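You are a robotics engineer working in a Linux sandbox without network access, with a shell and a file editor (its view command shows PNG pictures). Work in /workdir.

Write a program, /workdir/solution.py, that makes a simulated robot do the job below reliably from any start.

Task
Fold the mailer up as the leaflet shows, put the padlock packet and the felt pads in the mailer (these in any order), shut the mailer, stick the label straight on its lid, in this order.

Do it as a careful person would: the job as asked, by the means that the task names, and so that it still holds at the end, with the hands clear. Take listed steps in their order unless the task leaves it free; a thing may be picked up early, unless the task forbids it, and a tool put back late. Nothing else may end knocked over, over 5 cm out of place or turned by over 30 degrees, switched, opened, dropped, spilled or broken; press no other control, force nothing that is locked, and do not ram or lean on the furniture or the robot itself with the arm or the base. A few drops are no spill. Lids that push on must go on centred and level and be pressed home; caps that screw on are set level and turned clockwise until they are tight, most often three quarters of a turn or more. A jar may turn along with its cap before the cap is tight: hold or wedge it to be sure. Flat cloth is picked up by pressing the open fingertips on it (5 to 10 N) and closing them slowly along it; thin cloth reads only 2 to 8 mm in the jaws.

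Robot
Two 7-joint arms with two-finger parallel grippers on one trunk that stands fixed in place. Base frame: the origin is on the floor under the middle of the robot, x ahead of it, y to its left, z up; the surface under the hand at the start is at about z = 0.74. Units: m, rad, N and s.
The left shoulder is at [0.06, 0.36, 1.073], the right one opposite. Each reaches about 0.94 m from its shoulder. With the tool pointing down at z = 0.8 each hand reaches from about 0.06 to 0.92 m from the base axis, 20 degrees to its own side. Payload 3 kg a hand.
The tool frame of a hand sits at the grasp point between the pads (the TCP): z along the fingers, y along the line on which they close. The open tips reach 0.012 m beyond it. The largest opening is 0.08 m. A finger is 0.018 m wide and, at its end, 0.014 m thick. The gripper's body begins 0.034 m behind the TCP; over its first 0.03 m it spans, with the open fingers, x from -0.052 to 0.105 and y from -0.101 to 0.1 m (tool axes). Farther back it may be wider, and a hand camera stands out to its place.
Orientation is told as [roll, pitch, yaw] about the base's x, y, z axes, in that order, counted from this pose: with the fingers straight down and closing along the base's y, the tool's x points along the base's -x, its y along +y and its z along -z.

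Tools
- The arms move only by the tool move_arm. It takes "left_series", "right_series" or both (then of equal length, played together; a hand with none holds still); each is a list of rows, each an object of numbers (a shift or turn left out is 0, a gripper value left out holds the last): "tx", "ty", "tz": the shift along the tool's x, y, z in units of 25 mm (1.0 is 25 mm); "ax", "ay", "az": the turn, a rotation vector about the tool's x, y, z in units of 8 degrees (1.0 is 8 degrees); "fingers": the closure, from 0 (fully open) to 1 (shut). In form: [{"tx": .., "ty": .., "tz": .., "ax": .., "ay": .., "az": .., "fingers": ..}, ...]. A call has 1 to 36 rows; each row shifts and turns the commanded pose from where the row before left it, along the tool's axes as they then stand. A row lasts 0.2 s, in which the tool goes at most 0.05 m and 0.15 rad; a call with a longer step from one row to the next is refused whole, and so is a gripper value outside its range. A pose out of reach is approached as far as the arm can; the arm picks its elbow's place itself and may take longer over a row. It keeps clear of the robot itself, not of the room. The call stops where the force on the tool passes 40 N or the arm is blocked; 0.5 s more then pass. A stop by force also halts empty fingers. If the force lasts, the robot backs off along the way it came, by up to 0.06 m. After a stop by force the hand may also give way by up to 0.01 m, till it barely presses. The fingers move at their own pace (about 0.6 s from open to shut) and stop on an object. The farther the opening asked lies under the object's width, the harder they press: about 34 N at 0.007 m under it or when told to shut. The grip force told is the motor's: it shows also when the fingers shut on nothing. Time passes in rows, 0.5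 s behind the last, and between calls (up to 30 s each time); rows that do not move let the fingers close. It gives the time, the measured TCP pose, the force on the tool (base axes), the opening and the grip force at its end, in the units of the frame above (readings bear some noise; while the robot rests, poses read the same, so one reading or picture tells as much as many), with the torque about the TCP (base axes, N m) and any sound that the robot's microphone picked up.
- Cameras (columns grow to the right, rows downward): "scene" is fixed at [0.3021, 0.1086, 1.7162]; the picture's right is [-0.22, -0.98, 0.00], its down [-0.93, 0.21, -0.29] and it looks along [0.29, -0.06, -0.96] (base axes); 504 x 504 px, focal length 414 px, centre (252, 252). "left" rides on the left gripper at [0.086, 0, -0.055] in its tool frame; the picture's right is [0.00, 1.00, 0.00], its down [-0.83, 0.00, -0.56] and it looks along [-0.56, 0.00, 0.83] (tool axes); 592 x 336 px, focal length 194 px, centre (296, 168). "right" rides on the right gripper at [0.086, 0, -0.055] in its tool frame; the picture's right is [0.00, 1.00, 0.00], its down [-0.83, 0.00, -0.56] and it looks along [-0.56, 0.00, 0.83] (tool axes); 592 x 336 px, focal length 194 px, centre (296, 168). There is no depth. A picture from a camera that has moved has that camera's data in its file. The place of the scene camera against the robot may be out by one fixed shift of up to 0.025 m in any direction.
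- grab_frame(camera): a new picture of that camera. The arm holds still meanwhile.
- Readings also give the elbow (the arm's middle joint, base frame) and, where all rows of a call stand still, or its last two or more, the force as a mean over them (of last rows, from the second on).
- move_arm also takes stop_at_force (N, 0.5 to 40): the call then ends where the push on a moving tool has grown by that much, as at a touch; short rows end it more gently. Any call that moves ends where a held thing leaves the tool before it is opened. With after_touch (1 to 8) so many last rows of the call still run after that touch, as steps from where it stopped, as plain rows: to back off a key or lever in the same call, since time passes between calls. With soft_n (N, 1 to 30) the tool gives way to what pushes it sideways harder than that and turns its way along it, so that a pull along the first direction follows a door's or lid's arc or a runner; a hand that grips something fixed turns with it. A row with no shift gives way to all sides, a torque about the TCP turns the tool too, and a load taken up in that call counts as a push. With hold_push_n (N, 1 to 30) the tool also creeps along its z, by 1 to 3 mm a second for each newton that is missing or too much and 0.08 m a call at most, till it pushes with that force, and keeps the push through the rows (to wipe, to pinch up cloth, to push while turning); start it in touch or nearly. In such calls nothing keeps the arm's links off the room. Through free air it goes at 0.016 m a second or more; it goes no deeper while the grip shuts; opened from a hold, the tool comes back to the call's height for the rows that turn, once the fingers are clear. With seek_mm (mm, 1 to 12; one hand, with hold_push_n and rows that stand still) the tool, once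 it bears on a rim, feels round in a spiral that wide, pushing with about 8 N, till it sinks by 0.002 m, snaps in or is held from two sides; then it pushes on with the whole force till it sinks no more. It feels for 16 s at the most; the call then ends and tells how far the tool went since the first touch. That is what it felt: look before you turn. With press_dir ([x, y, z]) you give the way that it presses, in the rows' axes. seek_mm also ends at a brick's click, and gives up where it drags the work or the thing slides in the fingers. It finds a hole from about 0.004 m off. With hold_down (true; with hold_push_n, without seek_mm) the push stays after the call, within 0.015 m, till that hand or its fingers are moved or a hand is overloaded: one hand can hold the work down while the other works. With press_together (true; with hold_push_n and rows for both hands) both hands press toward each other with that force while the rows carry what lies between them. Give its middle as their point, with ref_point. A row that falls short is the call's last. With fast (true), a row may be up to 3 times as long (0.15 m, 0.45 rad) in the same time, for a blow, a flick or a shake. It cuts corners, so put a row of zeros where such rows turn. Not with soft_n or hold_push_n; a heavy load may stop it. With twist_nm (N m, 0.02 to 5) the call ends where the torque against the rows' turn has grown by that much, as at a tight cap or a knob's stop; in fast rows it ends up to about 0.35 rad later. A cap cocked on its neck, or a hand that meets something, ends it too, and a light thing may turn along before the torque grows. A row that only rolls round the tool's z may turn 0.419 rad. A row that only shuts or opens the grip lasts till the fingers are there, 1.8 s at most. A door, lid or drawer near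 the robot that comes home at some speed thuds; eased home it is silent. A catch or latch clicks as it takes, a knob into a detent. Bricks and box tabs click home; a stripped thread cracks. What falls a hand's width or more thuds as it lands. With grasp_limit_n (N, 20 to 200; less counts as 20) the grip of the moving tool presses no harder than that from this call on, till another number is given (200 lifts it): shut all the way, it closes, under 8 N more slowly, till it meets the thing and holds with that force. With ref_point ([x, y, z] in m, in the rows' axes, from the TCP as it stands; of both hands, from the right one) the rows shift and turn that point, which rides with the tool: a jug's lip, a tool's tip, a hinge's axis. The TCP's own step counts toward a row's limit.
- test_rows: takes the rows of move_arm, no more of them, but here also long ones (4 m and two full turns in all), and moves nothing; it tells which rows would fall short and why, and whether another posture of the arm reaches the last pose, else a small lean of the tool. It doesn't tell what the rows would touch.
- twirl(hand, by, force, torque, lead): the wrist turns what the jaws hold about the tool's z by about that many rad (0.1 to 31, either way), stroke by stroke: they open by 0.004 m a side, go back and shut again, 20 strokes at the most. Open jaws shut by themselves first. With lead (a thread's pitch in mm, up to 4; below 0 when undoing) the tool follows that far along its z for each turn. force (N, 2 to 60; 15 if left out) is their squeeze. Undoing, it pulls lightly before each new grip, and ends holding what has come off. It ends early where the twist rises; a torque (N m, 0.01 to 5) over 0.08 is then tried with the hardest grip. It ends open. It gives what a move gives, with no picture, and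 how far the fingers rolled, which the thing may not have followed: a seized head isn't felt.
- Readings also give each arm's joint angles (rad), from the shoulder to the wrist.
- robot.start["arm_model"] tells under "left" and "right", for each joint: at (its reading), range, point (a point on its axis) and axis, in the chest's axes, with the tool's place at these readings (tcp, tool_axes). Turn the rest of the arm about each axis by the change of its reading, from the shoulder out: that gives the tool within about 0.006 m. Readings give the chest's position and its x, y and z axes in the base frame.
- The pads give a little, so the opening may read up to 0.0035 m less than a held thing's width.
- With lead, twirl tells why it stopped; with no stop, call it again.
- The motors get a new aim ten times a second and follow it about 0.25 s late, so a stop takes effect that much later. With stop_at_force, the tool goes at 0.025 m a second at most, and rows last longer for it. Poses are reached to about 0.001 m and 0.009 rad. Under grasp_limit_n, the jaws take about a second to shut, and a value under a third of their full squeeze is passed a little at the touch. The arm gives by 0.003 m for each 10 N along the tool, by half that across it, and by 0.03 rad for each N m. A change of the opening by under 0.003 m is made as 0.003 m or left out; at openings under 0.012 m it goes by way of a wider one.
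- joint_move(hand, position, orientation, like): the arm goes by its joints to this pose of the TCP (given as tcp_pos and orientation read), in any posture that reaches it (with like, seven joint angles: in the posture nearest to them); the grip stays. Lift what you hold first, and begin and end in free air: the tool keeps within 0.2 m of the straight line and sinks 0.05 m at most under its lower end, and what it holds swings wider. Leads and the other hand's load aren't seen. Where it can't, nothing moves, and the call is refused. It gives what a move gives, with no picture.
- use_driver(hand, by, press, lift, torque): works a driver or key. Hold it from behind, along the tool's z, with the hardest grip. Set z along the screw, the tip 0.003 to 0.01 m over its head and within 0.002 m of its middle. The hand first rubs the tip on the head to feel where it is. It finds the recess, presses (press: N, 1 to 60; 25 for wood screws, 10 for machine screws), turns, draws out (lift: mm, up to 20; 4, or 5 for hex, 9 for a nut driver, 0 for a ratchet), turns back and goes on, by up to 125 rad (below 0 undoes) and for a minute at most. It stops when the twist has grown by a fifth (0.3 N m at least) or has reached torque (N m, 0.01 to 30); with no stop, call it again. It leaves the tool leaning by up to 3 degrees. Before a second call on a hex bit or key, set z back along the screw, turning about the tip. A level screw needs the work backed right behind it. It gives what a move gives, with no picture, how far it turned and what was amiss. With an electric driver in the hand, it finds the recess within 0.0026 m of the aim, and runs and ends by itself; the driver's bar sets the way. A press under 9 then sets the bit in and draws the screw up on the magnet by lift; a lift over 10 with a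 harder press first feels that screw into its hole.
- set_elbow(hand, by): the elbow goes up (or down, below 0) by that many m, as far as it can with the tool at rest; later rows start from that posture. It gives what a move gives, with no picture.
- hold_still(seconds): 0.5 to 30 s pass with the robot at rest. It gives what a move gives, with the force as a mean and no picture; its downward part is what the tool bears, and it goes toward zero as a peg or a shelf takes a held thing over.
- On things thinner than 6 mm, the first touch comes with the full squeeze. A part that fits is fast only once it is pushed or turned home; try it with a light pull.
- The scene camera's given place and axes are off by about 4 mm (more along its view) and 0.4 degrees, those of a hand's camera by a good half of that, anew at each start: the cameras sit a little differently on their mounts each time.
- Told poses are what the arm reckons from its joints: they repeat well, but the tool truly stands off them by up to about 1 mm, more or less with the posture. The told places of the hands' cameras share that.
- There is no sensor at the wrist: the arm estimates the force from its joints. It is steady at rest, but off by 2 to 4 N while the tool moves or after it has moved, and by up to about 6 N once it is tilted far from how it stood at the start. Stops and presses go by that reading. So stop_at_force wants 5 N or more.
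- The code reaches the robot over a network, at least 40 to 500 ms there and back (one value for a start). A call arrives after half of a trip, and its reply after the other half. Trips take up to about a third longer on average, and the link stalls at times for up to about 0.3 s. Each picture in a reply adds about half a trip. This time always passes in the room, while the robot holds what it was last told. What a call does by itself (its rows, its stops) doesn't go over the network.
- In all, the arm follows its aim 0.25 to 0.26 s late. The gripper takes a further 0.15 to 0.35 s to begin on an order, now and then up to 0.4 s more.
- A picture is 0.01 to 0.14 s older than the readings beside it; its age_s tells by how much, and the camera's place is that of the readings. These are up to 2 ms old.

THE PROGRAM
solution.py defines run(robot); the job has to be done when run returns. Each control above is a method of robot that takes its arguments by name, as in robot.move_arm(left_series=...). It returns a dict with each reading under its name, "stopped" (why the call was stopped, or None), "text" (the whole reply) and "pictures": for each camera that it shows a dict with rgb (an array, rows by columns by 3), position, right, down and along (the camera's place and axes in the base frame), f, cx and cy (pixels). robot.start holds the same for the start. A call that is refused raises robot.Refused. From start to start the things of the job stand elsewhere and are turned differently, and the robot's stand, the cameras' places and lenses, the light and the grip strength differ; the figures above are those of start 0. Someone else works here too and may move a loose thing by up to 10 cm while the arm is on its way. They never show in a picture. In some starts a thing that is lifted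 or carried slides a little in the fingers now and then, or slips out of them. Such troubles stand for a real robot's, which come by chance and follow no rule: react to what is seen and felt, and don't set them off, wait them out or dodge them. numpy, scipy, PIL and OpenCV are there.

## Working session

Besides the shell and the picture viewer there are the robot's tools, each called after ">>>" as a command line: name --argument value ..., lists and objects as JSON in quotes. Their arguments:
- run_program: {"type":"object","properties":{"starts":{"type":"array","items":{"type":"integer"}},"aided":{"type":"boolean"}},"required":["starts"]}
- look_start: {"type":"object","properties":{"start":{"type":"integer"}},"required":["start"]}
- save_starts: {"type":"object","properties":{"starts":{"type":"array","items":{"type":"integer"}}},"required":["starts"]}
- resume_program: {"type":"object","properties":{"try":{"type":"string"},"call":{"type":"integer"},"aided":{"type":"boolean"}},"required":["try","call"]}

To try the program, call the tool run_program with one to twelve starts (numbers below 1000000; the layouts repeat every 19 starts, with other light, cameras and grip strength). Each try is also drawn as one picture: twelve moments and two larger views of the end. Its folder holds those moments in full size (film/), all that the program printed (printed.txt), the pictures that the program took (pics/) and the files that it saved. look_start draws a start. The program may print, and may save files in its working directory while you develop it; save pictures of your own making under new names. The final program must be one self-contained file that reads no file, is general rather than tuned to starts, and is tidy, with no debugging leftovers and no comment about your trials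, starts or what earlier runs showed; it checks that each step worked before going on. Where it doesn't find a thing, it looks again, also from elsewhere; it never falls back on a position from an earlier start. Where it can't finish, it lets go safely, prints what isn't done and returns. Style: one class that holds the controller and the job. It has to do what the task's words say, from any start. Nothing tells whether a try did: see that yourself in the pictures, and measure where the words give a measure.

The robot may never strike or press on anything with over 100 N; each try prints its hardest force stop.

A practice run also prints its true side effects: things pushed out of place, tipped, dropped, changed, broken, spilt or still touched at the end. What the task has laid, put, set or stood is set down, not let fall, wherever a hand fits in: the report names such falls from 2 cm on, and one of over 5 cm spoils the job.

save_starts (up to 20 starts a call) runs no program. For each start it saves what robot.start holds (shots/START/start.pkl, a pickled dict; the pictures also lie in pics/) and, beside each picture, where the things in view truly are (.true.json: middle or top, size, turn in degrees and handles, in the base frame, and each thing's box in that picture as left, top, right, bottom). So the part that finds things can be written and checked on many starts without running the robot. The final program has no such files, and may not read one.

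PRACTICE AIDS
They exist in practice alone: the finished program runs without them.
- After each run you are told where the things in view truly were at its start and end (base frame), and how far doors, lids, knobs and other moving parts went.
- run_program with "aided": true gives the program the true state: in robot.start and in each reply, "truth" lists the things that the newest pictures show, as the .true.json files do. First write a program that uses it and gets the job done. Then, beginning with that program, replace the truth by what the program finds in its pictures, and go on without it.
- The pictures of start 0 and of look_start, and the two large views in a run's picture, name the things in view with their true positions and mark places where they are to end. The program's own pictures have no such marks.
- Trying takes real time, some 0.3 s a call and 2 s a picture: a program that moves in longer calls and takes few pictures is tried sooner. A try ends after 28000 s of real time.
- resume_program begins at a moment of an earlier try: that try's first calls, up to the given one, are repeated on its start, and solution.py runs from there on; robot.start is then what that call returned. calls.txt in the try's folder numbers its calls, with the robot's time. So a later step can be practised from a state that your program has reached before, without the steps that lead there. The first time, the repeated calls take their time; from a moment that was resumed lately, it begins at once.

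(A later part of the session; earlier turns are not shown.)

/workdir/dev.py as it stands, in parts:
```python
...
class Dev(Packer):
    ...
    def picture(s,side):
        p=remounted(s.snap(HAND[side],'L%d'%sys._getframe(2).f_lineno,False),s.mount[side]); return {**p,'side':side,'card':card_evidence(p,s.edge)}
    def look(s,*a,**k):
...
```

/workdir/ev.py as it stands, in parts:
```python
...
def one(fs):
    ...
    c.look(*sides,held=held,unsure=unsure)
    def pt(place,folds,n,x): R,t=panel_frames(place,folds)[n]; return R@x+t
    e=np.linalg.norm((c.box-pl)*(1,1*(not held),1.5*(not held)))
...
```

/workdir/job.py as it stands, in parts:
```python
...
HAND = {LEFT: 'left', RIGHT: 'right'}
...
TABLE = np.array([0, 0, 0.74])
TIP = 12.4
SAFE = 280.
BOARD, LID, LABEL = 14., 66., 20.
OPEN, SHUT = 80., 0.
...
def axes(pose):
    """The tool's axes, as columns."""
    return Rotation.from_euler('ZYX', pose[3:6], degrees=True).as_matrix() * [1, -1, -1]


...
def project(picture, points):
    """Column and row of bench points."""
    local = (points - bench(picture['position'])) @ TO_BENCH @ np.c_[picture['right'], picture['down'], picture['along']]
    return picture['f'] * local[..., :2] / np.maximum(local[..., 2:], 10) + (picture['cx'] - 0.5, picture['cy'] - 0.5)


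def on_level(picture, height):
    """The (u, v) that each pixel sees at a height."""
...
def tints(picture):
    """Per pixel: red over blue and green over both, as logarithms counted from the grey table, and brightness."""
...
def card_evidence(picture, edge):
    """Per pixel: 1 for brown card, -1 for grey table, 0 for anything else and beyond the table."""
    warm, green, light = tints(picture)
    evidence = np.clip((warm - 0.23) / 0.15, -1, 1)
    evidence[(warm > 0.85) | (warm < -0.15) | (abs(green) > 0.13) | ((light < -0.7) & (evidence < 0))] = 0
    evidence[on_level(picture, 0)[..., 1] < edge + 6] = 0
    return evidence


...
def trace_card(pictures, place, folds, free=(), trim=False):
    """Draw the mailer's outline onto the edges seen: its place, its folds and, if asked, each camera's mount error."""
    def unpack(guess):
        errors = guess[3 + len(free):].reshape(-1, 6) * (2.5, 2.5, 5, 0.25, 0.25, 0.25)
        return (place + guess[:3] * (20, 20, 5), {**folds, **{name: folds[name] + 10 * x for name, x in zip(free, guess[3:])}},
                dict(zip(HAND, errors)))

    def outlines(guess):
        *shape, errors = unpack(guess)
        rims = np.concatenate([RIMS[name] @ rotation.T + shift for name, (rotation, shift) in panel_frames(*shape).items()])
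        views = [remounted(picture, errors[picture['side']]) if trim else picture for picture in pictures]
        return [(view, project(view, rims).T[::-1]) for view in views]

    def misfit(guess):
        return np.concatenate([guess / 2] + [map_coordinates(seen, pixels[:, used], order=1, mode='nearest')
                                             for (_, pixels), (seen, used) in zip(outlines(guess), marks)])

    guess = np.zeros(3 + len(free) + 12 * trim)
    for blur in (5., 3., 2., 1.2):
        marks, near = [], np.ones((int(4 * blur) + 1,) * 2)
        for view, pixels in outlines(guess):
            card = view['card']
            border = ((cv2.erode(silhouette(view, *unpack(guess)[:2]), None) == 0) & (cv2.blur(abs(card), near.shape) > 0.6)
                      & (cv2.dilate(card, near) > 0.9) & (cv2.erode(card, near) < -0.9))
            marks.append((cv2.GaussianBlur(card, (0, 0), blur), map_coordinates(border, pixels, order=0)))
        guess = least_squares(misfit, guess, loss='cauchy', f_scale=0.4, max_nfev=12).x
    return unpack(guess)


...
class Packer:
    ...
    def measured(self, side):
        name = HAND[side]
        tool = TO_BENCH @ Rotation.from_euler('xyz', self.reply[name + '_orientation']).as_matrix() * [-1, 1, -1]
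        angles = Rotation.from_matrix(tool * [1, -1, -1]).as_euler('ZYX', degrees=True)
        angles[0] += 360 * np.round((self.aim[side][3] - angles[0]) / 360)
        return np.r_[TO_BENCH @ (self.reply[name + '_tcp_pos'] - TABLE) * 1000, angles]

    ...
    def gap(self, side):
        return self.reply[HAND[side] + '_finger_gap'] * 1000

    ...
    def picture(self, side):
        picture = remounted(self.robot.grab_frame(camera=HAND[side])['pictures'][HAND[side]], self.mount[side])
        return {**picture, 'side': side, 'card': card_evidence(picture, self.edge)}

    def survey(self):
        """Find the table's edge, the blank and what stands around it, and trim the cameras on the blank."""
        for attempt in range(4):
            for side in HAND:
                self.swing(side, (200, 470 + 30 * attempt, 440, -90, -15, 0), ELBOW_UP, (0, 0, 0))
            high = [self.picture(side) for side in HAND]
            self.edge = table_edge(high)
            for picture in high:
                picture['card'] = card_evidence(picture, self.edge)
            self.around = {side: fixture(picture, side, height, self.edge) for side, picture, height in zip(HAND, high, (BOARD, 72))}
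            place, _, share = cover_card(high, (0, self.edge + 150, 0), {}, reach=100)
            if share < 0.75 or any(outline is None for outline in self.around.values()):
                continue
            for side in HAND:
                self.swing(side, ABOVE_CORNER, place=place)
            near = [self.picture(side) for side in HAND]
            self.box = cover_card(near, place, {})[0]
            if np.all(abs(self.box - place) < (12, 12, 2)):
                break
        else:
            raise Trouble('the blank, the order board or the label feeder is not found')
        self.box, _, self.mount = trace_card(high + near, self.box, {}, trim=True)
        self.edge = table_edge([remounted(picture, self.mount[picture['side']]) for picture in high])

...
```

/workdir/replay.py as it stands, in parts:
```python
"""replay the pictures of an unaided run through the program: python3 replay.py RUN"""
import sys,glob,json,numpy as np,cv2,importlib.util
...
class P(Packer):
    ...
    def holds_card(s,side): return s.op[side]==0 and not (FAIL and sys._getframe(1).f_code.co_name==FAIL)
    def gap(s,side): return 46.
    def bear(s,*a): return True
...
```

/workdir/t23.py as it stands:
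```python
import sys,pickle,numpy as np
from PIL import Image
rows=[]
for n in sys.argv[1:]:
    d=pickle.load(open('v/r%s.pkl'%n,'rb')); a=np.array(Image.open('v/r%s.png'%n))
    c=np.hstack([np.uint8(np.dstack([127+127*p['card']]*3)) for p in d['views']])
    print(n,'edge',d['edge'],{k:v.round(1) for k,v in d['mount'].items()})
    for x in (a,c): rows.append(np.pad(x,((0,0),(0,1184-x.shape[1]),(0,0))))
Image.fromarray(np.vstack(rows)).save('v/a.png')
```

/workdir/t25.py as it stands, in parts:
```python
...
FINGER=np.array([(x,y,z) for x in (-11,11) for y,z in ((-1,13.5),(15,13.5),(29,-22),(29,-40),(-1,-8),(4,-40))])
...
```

```bash
cd /workdir && export OMP_NUM_THREADS=1 OPENBLAS_NUM_THREADS=1; cp job.py job_old10.py; python3 - <<'EOF'
s=open('job.py').read()
def rep(a,b,n=1):
    global s
    assert s.count(a)==n,(a,s.count(a))
    s=s.replace(a,b)
rep('''        return {**picture, 'side': side, 'card': card_evidence(picture, self.edge)}
''','''        card = card_evidence(picture, self.edge)
        hand, half = self.measured(side), self.gap(side) / 2
        for finger in HAND:
            for part in FINGER:
                corners = np.array([(x, finger * (half + y), z) for x in (-11, 11) for y, z in part]) @ axes(hand).T + hand[:3]
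                cv2.fillConvexPoly(card, cv2.convexHull(np.int32(project(picture, corners))), 0)
        return {**picture, 'side': side, 'card': card}
''')
rep("TIP = 12.4\n","TIP = 12.4\nFINGER = [(-1, 13), (14, 13), (16, -7), (-1, -7)], [(6, 0), (17, 0), (28, -22), (28, -34), (11, -34)], [(-40, -33), (99, -33), (99, -50), (-40, -50)]\n")
open('job.py','w').write(s)
EOF
echo mask; timeout 280 python3 ev.py 0 | grep -v flat
cat > va.py <<'EOF'
K,LO=float(os.environ.get('K',0.15)),float(os.environ.get('LO',0.13))
def card_evidence(picture, edge):
    warm, green, light = tints(picture)
    brown = warm + K * np.clip(light, -0.5, 0)
    middle = np.clip(cv2.dilate(cv2.blur(brown, (3, 3)), np.ones((7, 7))) / 2, LO, 0.23)
    evidence = np.clip((brown / middle - 1) / 0.65, -1, 1)
    evidence[(warm > 0.85) | (warm < -0.15) | (abs(green) > 0.13) | ((light < -0.7) & (evidence < 0))] = 0
    evidence[on_level(picture, 0)[..., 1] < edge + 6] = 0
    return evidence
job.card_evidence=card_evidence
EOF
for p in 0 0.4; do echo va $p; timeout 280 python3 ev.py $p va.py; done
```

```text
mask
open1     2 place 2.3/2.3/2  055:25/p23(2 0 0) 055:25/p17(2 0 0)
open2    77 place 1.4/2.5/3 lid 2.0/3.5/8 flap 2.0/5.0/8 053:30/p37(3 8 8) 055:25/p28(3 3 4)
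shut1    10 place 1.1/2.0/3  055:25/p40(3 0 0) 053:35/p53(2 0 0)
shut2    32 place 1.1/2.1/3 lid 0.0/12.7/14 flap 0.0/14.0/17 049:2/p47(2 14 14) 049:1/p49(1 13 17)
sides1   82 place 1.4/3.5/20  049:5/p19(20 0 0) 053:36/p19(6 0 0)
sides2   42 place 1.2/2.1/3 lid 1.9/10.4/66 flap 2.2/12.5/91 053:30/p20(2 66 91) 053:37/p20(2 24 31)
walls1   14 place 1.5/3.0/3  053:25/p12(3 0 0) 049:3/p12(3 0 0)
walls2   14 place 1.0/2.1/2 lid 1.5/2.9/30 flap 1.5/2.7/37 053:32/p13(1 30 37) 049:2/p13(2 1 1)
va 0
flat1    14 place 1.0/1.8/2  053:25/p09(2 0 0) 053:35/p09(2 0 0)
flat2    28 place 1.0/2.1/2  053:35/p05(2 0 0) 053:25/p07(2 0 0)
open1     2 place 1.7/2.0/2  055:25/p23(2 0 0) 055:25/p17(1 0 0)
open2    77 place 1.5/2.6/4 lid 1.9/3.4/7 flap 2.0/4.4/7 055:25/p28(4 3 3) 053:30/p37(3 7 7)
shut1    10 place 1.3/1.9/4  055:25/p40(4 0 0) 053:35/p53(2 0 0)
shut2    32 place 1.2/1.9/3 lid 0.0/11.8/16 flap 0.0/15.3/17 053:30/p56(2 16 17) 049:1/p49(1 13 16)
sides1   82 place 1.2/3.2/7  053:35/p19(7 0 0) 049:1/p19(6 0 0)
sides2   42 place 1.3/2.2/3 lid 1.7/2.8/4 flap 1.8/3.0/5 053:35/p15(3 2 2) 053:35/p20(3 3 3)
walls1   14 place 1.4/2.6/3  053:25/p12(3 0 0) 049:3/p12(3 0 0)
walls2   14 place 1.0/2.1/2 lid 1.2/1.5/2 flap 1.2/1.7/2 053:35/p13(2 2 2) 049:2/p13(2 1 1)
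va 0.4
flat1    14 place 1.0/1.8/2  053:25/p09(2 0 0) 053:35/p09(2 0 0)
flat2    28 place 1.0/2.1/2  053:35/p05(2 0 0) 053:25/p07(2 0 0)
open1     2 place 1.4/1.7/2  055:25/p23(2 0 0) 055:25/p17(1 0 0)
open2    77 place 1.5/2.7/4 lid 2.1/3.9/5 flap 2.7/5.4/26 053:35/p47(2 2 26) 055:25/p28(4 3 4)
shut1    10 place 1.3/1.8/4  055:25/p40(4 0 0) 053:29/p54(2 0 0)
shut2    32 place 1.3/1.9/3 lid 0.0/8.5/16 flap 0.0/9.2/23 053:36/p53(1 9 23) 049:2/p47(1 16 16)
sides1   82 place 1.1/3.5/10  053:32/p26(10 0 0) 049:6/p19(8 0 0)
sides2   42 place 1.4/2.4/3 lid 2.4/15.5/35 flap 2.5/17.8/48 049:1/p20(0 35 48) 053:37/p15(1 31 36)
walls1   14 place 1.4/2.8/4  053:25/p12(4 0 0) 053:35/p12(3 0 0)
walls2   14 place 1.2/2.2/4 lid 4.1/24.9/54 flap 5.0/31.6/67 053:36/p13(1 54 67) 053:25/p13(2 26 33)
```

```bash
cd /workdir && export OMP_NUM_THREADS=1 OPENBLAS_NUM_THREADS=1; cat >> va.py <<'EOF'
import inspect
src=inspect.getsource(job.trace_card).replace("(cv2.dilate(card, near) > 0.9) & (cv2.erode(card, near) < -0.9)","(cv2.dilate(card, near) > %s) & (cv2.erode(card, near) < -%s)"%(os.environ.get('HI',0.9),os.environ.get('NEG',0.9))).replace("near.shape) > 0.6","near.shape) > %s"%os.environ.get('AB',0.6))
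exec(src,job.__dict__)
EOF
for v in "HI=0.3 AB=0.4" "LO=0.10" "LO=0.10 K=0.1" "LO=0.10 K=0.1 HI=0.4 AB=0.45 NEG=0.7"; do echo $v; env $v timeout 280 python3 ev.py 0.4 va.py | grep -E "^(open2|sides|walls2|shut2)"; done
```

```text
HI=0.3 AB=0.4
open2    77 place 1.6/2.6/4 lid 2.1/3.6/5 flap 2.3/4.9/22 053:35/p41(3 2 22) 055:25/p28(4 3 5)
shut2    32 place 1.2/1.9/3 lid 0.0/9.2/15 flap 0.0/12.8/24 053:36/p53(1 10 24) 049:2/p47(1 15 15)
sides1   82 place 1.0/3.3/7  053:35/p19(7 0 0) 049:1/p19(6 0 0)
sides2   42 place 1.3/2.4/3 lid 2.3/11.0/22 flap 3.0/14.6/31 053:29/p20(1 22 31) 053:37/p15(1 19 18)
walls2   14 place 1.2/2.3/4 lid 3.6/41.1/77 flap 4.3/50.8/96 053:25/p13(2 77 96) 053:37/p13(1 44 54)
LO=0.10
open2    77 place 1.5/2.6/4 lid 2.1/3.6/7 flap 2.4/4.6/25 053:35/p47(2 2 25) 055:25/p28(4 3 4)
shut2    32 place 1.3/1.9/3 lid 0.0/8.3/16 flap 0.0/13.6/22 049:2/p47(1 16 16) 053:36/p53(1 7 22)
sides1   82 place 1.1/3.3/25  049:6/p19(25 0 0) 053:35/p19(8 0 0)
sides2   42 place 1.4/2.3/3 lid 2.4/5.0/40 flap 2.6/5.1/54 053:32/p20(1 40 54) 049:1/p15(1 11 14)
walls2   14 place 1.1/2.3/4 lid 1.2/4.4/5 flap 2.1/4.5/5 049:2/p13(4 4 5) 053:29/p13(1 5 5)
LO=0.10 K=0.1
open2    77 place 1.5/2.6/4 lid 2.3/3.9/14 flap 2.6/5.0/16 049:1/p37(0 14 16) 055:25/p28(4 4 4)
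shut2    32 place 1.2/1.9/3 lid 0.0/9.2/12 flap 0.0/12.9/27 053:36/p53(1 7 27) 049:2/p47(1 12 13)
sides1   82 place 1.2/3.3/5  049:1/p19(5 0 0) 053:35/p19(5 0 0)
sides2   42 place 1.3/2.4/3 lid 2.2/3.7/6 flap 2.3/4.4/7 053:30/p22(2 6 7) 053:35/p20(3 4 3)
walls2   14 place 1.1/2.2/4 lid 1.3/3.2/4 flap 1.7/4.1/5 049:2/p13(4 4 5) 053:35/p13(2 2 2)
LO=0.10 K=0.1 HI=0.4 AB=0.45 NEG=0.7
open2    77 place 1.4/2.6/4 lid 2.1/3.7/6 flap 2.2/4.7/8 055:25/p28(4 3 4) 049:2/p29(3 3 5)
shut2    32 place 1.2/1.9/3 lid 0.0/9.7/12 flap 0.0/12.3/30 053:36/p53(1 10 30) 055:25/p36(3 12 15)
sides1   82 place 1.2/2.9/7  053:35/p19(7 0 0) 049:1/p19(5 0 0)
sides2   42 place 1.3/2.4/3 lid 2.3/3.7/6 flap 2.5/4.3/6 053:35/p22(2 6 5) 053:35/p20(3 4 3)
walls2   14 place 1.1/2.4/4 lid 1.3/2.3/3 flap 1.9/2.8/4 049:2/p13(4 3 4) 053:35/p13(2 2 2)
```

```bash
cd /workdir && export OMP_NUM_THREADS=1 OPENBLAS_NUM_THREADS=1; python3 - <<'EOF'
s=open('job.py').read()
def rep(a,b,n=1):
    global s
    assert s.count(a)==n,(a,s.count(a))
    s=s.replace(a,b)
rep('''    """Per pixel: 1 for brown card, -1 for grey table, 0 for anything else and beyond the table."""
    warm, green, light = tints(picture)
    evidence = np.clip((warm - 0.23) / 0.15, -1, 1)
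''','''    """Per pixel: 1 for brown card, -1 for grey table, 0 for anything else and beyond the table."""
    warm, green, light = tints(picture)
    # Shadows on the table look a little brown, and card that faces the daylight looks pale.
    brown = warm + 0.1 * np.clip(light, -0.5, 0)
    halfway = np.clip(cv2.dilate(cv2.blur(brown, (3, 3)), np.ones((7, 7))) / 2, 0.1, 0.23)
    evidence = np.clip((brown / halfway - 1) / 0.65, -1, 1)
''')
rep("near.shape) > 0.6)","near.shape) > 0.45)")
rep("(cv2.dilate(card, near) > 0.9) & (cv2.erode(card, near) < -0.9)","(cv2.dilate(card, near) > 0.4) & (cv2.erode(card, near) < -0.7)")
open('job.py','w').write(s)
s=open('replay.py').read()
rep("    def gap(s,side): return 46.","    def gap(s,side): return s.op[side] if sys._getframe(1).f_code.co_name=='picture' else 46. if s.folds.get('right lid wing') is None else 0\n    def measured(s,side): return s.aim[side]")
open('replay.py','w').write(s)
EOF
for p in 0 0.55; do timeout 280 python3 ev.py $p; done; timeout 500 python3 replay.py 056_start114 take_flap 2>&1 | grep -E "^[0-9]"; python3 t23.py 095 139
```

```text
flat1    14 place 1.0/1.7/2  053:25/p09(2 0 0) 053:35/p09(2 0 0)
flat2    28 place 1.0/2.1/2  053:35/p05(2 0 0) 053:25/p07(2 0 0)
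open1     2 place 1.9/2.0/2  055:25/p23(2 0 0) 055:25/p17(2 0 0)
open2    77 place 1.4/2.4/3 lid 1.8/3.2/5 flap 1.9/3.8/7 049:2/p29(3 5 7) 053:29/p31(3 4 4)
shut1    10 place 1.2/1.9/4  055:25/p40(4 0 0) 053:35/p53(2 0 0)
shut2    32 place 1.2/1.9/3 lid 0.0/13.5/16 flap 0.0/15.3/23 053:36/p53(1 10 23) 049:2/p47(1 16 15)
sides1   82 place 1.2/2.9/6  049:6/p19(6 0 0) 049:1/p19(5 0 0)
sides2   42 place 1.2/2.2/3 lid 1.7/3.3/5 flap 1.7/3.1/9 053:35/p22(2 5 9) 053:35/p20(3 4 3)
walls1   14 place 1.6/2.8/3  053:25/p12(3 0 0) 049:3/p12(3 0 0)
walls2   14 place 1.1/2.1/2 lid 1.3/1.8/2 flap 1.1/1.8/2 053:35/p13(2 2 2) 049:2/p13(2 1 1)
flat1    14 place 1.0/1.7/2  053:25/p09(2 0 0) 053:35/p09(2 0 0)
flat2    28 place 1.0/2.1/2  053:35/p05(2 0 0) 053:25/p07(2 0 0)
open1     2 place 1.6/1.9/2  055:25/p23(2 0 0) 055:25/p17(1 0 0)
open2    77 place 1.4/2.5/4 lid 2.1/3.6/15 flap 2.5/5.8/24 053:35/p47(2 2 24) 049:3/p35(0 15 21)
shut1    10 place 1.2/1.8/4  055:25/p40(4 0 0) 053:35/p53(2 0 0)
shut2    32 place 1.2/1.9/3 lid 0.0/5.5/14 flap 0.0/8.2/27 053:36/p53(1 10 27) 049:2/p47(1 14 14)
sides1   82 place 1.1/3.0/7  053:35/p19(7 0 0) 049:1/p19(6 0 0)
sides2   42 place 1.3/2.4/3 lid 2.5/12.1/45 flap 3.6/13.5/59 053:32/p20(1 45 59) 049:1/p15(1 17 23)
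walls1   14 place 1.8/3.2/4  053:25/p12(4 0 0) 053:35/p12(3 0 0)
walls2   14 place 1.1/2.2/4 lid 2.9/37.6/55 flap 4.3/46.0/67 053:36/p13(1 55 67) 053:35/p13(2 41 52)
015 slide_to_edge fold_walls [-55.6 501.2 -27.8] 
024 slide_to_edge fold_walls [-21.2 456.8  -1. ] 
029 crease_walls fold_walls [-21.2 457.4  -0.9] 
049 crease_walls fold_walls [-22.9 459.6  -1.9] back wall:28 base:28 front wall:38
062 fold_walls fold_mailer [-25.  458.9  -1.9] back wall:28 front wall:38
079 fold_walls fold_mailer [-24.9 456.   -1.1] back wall:74 front wall:34 lid:-12
095 fold_walls fold_mailer [-26.1 461.1  -2.3] back wall:74 front wall:93 lid:-12
111 raise_side fold_left_side [ 31.5 450.    0. ] back wall:74 front wall:93 lid:-12
125 seen raise_side [ 30.8 450.    0. ] back wall:74 front wall:93 lid:-12
133 seen raise_side [ 28.5 450.    0. ] back wall:74 front wall:93 left outer wall:46 lid:-12
139 look_from_aside take_flap [ 30.8 451.7  -0.1] back wall:62 front wall:91 left outer wall:43 lid:-10
147 look_from_aside take_flap [ 31.4 451.6  -0.2] back wall:63 front wall:91 left outer wall:43 lid:-10
156 look_from_aside take_flap [ 31.1 451.8  -0.2] back wall:63 front wall:91 left outer wall:43 lid:-10
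095 edge 360.0 {-1: array([ 0.3, -1.1,  1.3,  0. , -0.2,  0.1]), 1: array([-1.2,  0.5, -2.3,  0.1,  0.1, -0.1])}
139 edge 360.0 {-1: array([ 0.3, -1.1,  1.3,  0. , -0.2,  0.1]), 1: array([-1.2,  0.5, -2.3,  0.1,  0.1, -0.1])}
```

View /workdir/v/a.png

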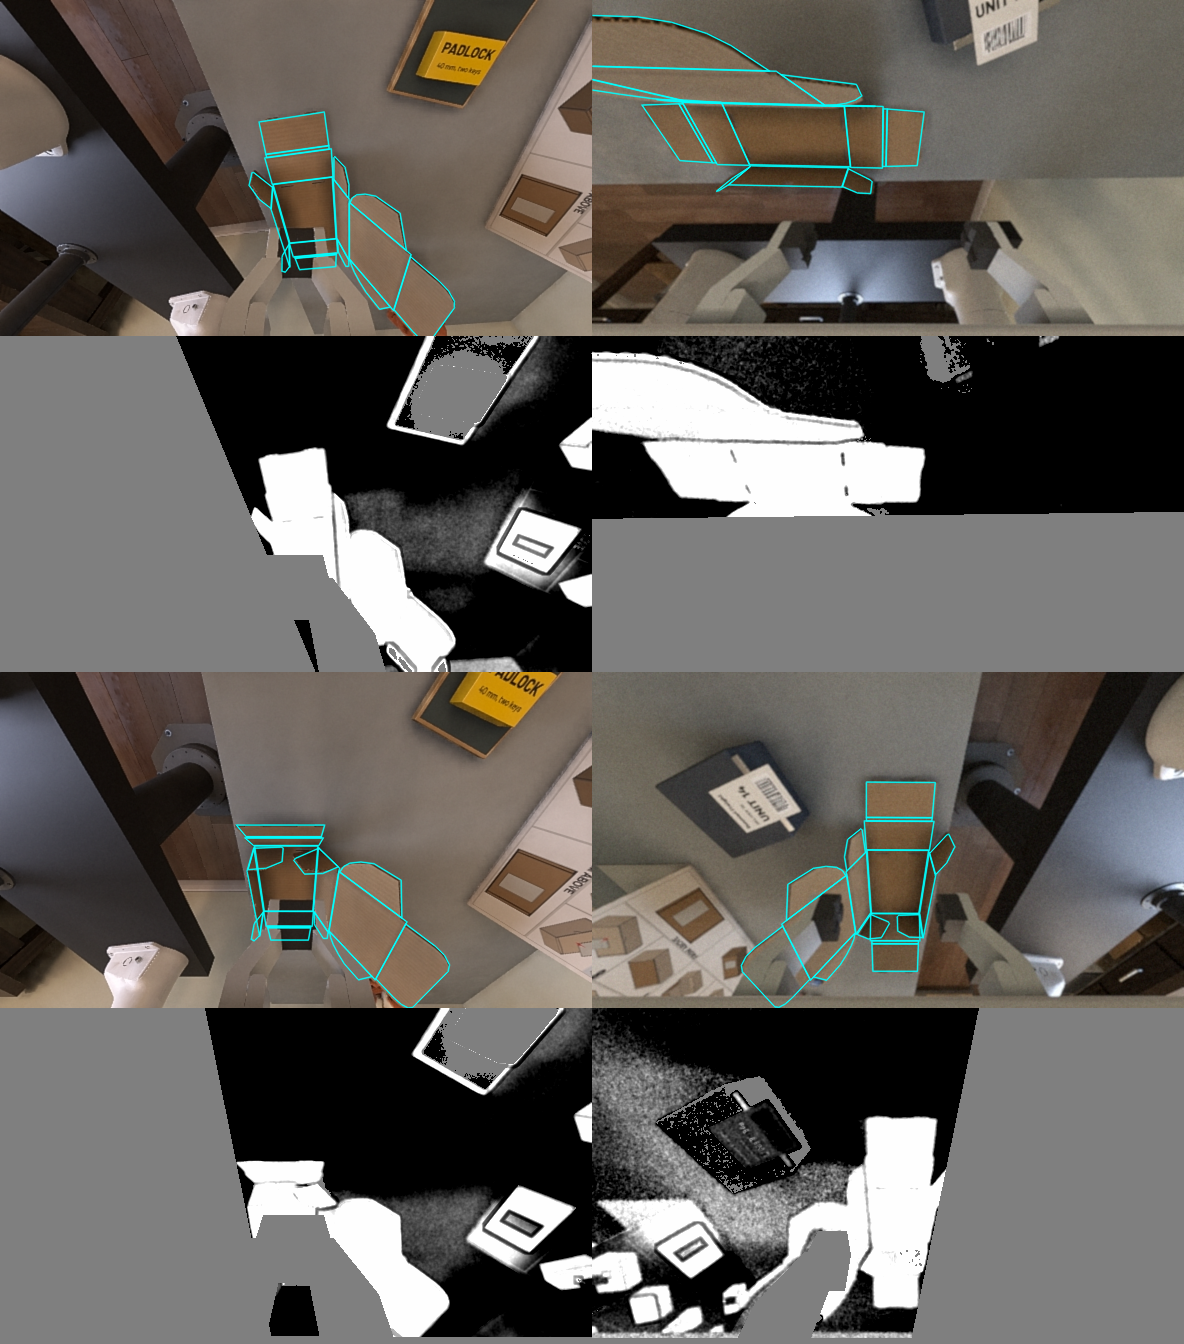

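```bash
cd /workdir && export OMP_NUM_THREADS=1 OPENBLAS_NUM_THREADS=1; python3 - <<'EOF'
s=open('job.py').read()
def rep(a,b,n=1):
    global s
    assert s.count(a)==n,(a,s.count(a))
    s=s.replace(a,b)
rep('''        card = card_evidence(picture, self.edge)
        hand, half = self.measured(side), self.gap(side) / 2
        for finger in HAND:
            for part in FINGER:
                corners = np.array([(x, finger * (half + y), z) for x in (-11, 11) for y, z in part]) @ axes(hand).T + hand[:3]
                cv2.fillConvexPoly(card, cv2.convexHull(np.int32(project(picture, corners))), 0)
        return {**picture, 'side': side, 'card': card}
''','''        picture.update(side=side, hand=self.measured(side), gap=self.gap(side))
        return {**picture, 'card': card_evidence(picture, self.edge, 0.2 if self.folds else 0.46)}
''')
rep("picture['card'] = card_evidence(picture, self.edge)","picture['card'] = card_evidence(picture, self.edge, 0.46)")
rep('''def card_evidence(picture, edge):
    """Per pixel: 1 for brown card, -1 for grey table, 0 for anything else and beyond the table."""''','''def card_evidence(picture, edge, palest):
    """Per pixel: 1 for brown card, -1 for grey table, 0 for anything else, beyond the table and on the hand itself."""''')
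rep("np.ones((7, 7))) / 2, 0.1, 0.23)","np.ones((7, 7))), palest, 0.46) / 2")
rep('''    evidence[on_level(picture, 0)[..., 1] < edge + 6] = 0
''','''    evidence[on_level(picture, 0)[..., 1] < edge + 6] = 0
    for side in HAND:
        for part in FINGER_PARTS:
            corners = [(x, side * (picture['gap'] / 2 + y), z) for x in (-11, 11) for y, z in part]
            pixels = project(picture, corners @ axes(picture['hand']).T + picture['hand'][:3])
            cv2.fillConvexPoly(evidence, cv2.convexHull(np.int32(pixels)), 0)
''')
rep("FINGER = [(-1, 13), (14, 13), (16, -7), (-1, -7)], [(6, 0), (17, 0), (28, -22), (28, -34), (11, -34)], [(-40, -33), (99, -33), (99, -50), (-40, -50)]\n",
"""FINGER_PARTS = ([(-1, 13), (14, 13), (16, -7), (-1, -7)], [(6, 0), (17, 0), (28, -22), (28, -34), (11, -34)],
                [(-40, -33), (99, -33), (99, -50), (-40, -50)])
""")
open('job.py','w').write(s)
s=open('dev.py').read()
rep("return {**p,'side':side,'card':card_evidence(p,s.edge)}","p.update(side=side,hand=s.measured(side),gap=s.gap(side)); return {**p,'card':card_evidence(p,s.edge,0.2 if s.folds else 0.46)}")
open('dev.py','w').write(s)
s=open('ev.py').read()
rep("    def pt(place","    if 'tuck flap' in unsure: print('shut',fs[0][5:20],round(c.folds['lid']),round(c.folds['tuck flap']),end='; ',flush=True)\n    def pt(place")
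open('ev.py','w').write(s)
EOF
timeout 280 python3 ev.py 0; BLOCK=1 timeout 500 python3 replay.py 056_start131 2>&1 | grep -E "^2[0-9][0-9]"; for n in 119 121 122 123 124 126; do timeout 200 python3 replay.py 056_start$n 2>&1 | grep -E "close_mailer <|Error" | cut -c1-200; done
```

```text
shut 049_start1/p49_ 95 77; shut 049_start2/p47_ 100 64; shut 049_start3/p47_ 94 75; shut 049_start4/p49_ 89 78; shut 053_start26/p49 90 84; shut 053_start29/p50 99 75; shut 053_start30/p56 94 80; shut 053_start32/p49 90 95; shut 053_start35/p49 99 92; shut 053_start36/p53 87 64; shut 053_start37/p49 85 81; shut 055_start25/p36 92 74; flat1    14 place 1.3/2.2/3  053:25/p09(3 0 0) 053:36/p09(2 0 0)
flat2    28 place 1.0/2.2/3  053:25/p07(3 0 0) 053:35/p05(2 0 0)
open1     2 place 1.9/2.0/2  055:25/p23(2 0 0) 055:25/p17(2 0 0)
open2    77 place 1.4/2.4/3 lid 1.8/3.2/5 flap 1.9/3.8/7 049:2/p29(3 5 7) 053:29/p31(3 4 4)
shut1    10 place 1.2/1.9/4  055:25/p40(4 0 0) 053:35/p53(2 0 0)
shut2    32 place 1.2/1.9/3 lid 0.0/13.5/16 flap 0.0/15.3/23 053:36/p53(1 10 23) 049:2/p47(1 16 15)
sides1   82 place 1.2/2.9/6  049:6/p19(6 0 0) 049:1/p19(5 0 0)
sides2   42 place 1.2/2.2/3 lid 1.7/3.3/5 flap 1.7/3.1/9 053:35/p22(2 5 9) 053:35/p20(3 4 3)
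walls1   14 place 1.6/2.8/3  053:25/p12(3 0 0) 049:3/p12(3 0 0)
walls2   14 place 1.1/2.1/2 lid 1.3/1.8/2 flap 1.1/1.8/2 053:35/p13(2 2 2) 049:2/p13(2 1 1)
228 lay_packet pack [ -1.3 456.9  -0. ] lid:-49 tuck flap:54
235 lay_packet pack [ -2.6 457.8  -0.3] lid:-48 tuck flap:54
242 lay_packet pack [ -2.9 457.6  -0.1] lid:-48 tuck flap:54
253 lay_packet pack [ -1.5 456.9   0. ] lid:-48 tuck flap:54
260 lay_packet pack [  0.6 457.2   0.2] lid:-48 tuck flap:54
267 look_from_aside take_flap [ -0.1 457.3   0.2] lid:-48 tuck flap:55
278 fold_wings close_mailer [ -0.4 453.6   0.4] lid:-44 right lid wing:91 tuck flap:57
282 look_from_aside take_flap [  0.  453.9   0.6] lid:-44 right lid wing:89 tuck flap:58
293 fold_wings close_mailer [  0.2 443.7   0.1] left lid wing:86 lid:-51 right lid wing:92 tuck flap:57
310 close_mailer <module> [  1.3 447.3  -0.2] left lid wing:88 lid:96 right lid wing:86 tuck flap:70
309 close_mailer <module> [ 24.2 450.3   0.8] left lid wing:84 lid:96 right lid wing:83 tuck flap:72
313 close_mailer <module> [ 71.3 404.3   0.6] left lid wing:86 lid:86 right lid wing:82 tuck flap:79
AssertionError: ('right', 'runs/056_start123/pics/127_left.png')
313 close_mailer <module> [ -0.2 451.4  -0.6] left lid wing:87 lid:91 right lid wing:85 tuck flap:79
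310 close_mailer <module> [ -0.7 454.5   0.8] left lid wing:84 lid:97 right lid wing:88 tuck flap:68
```

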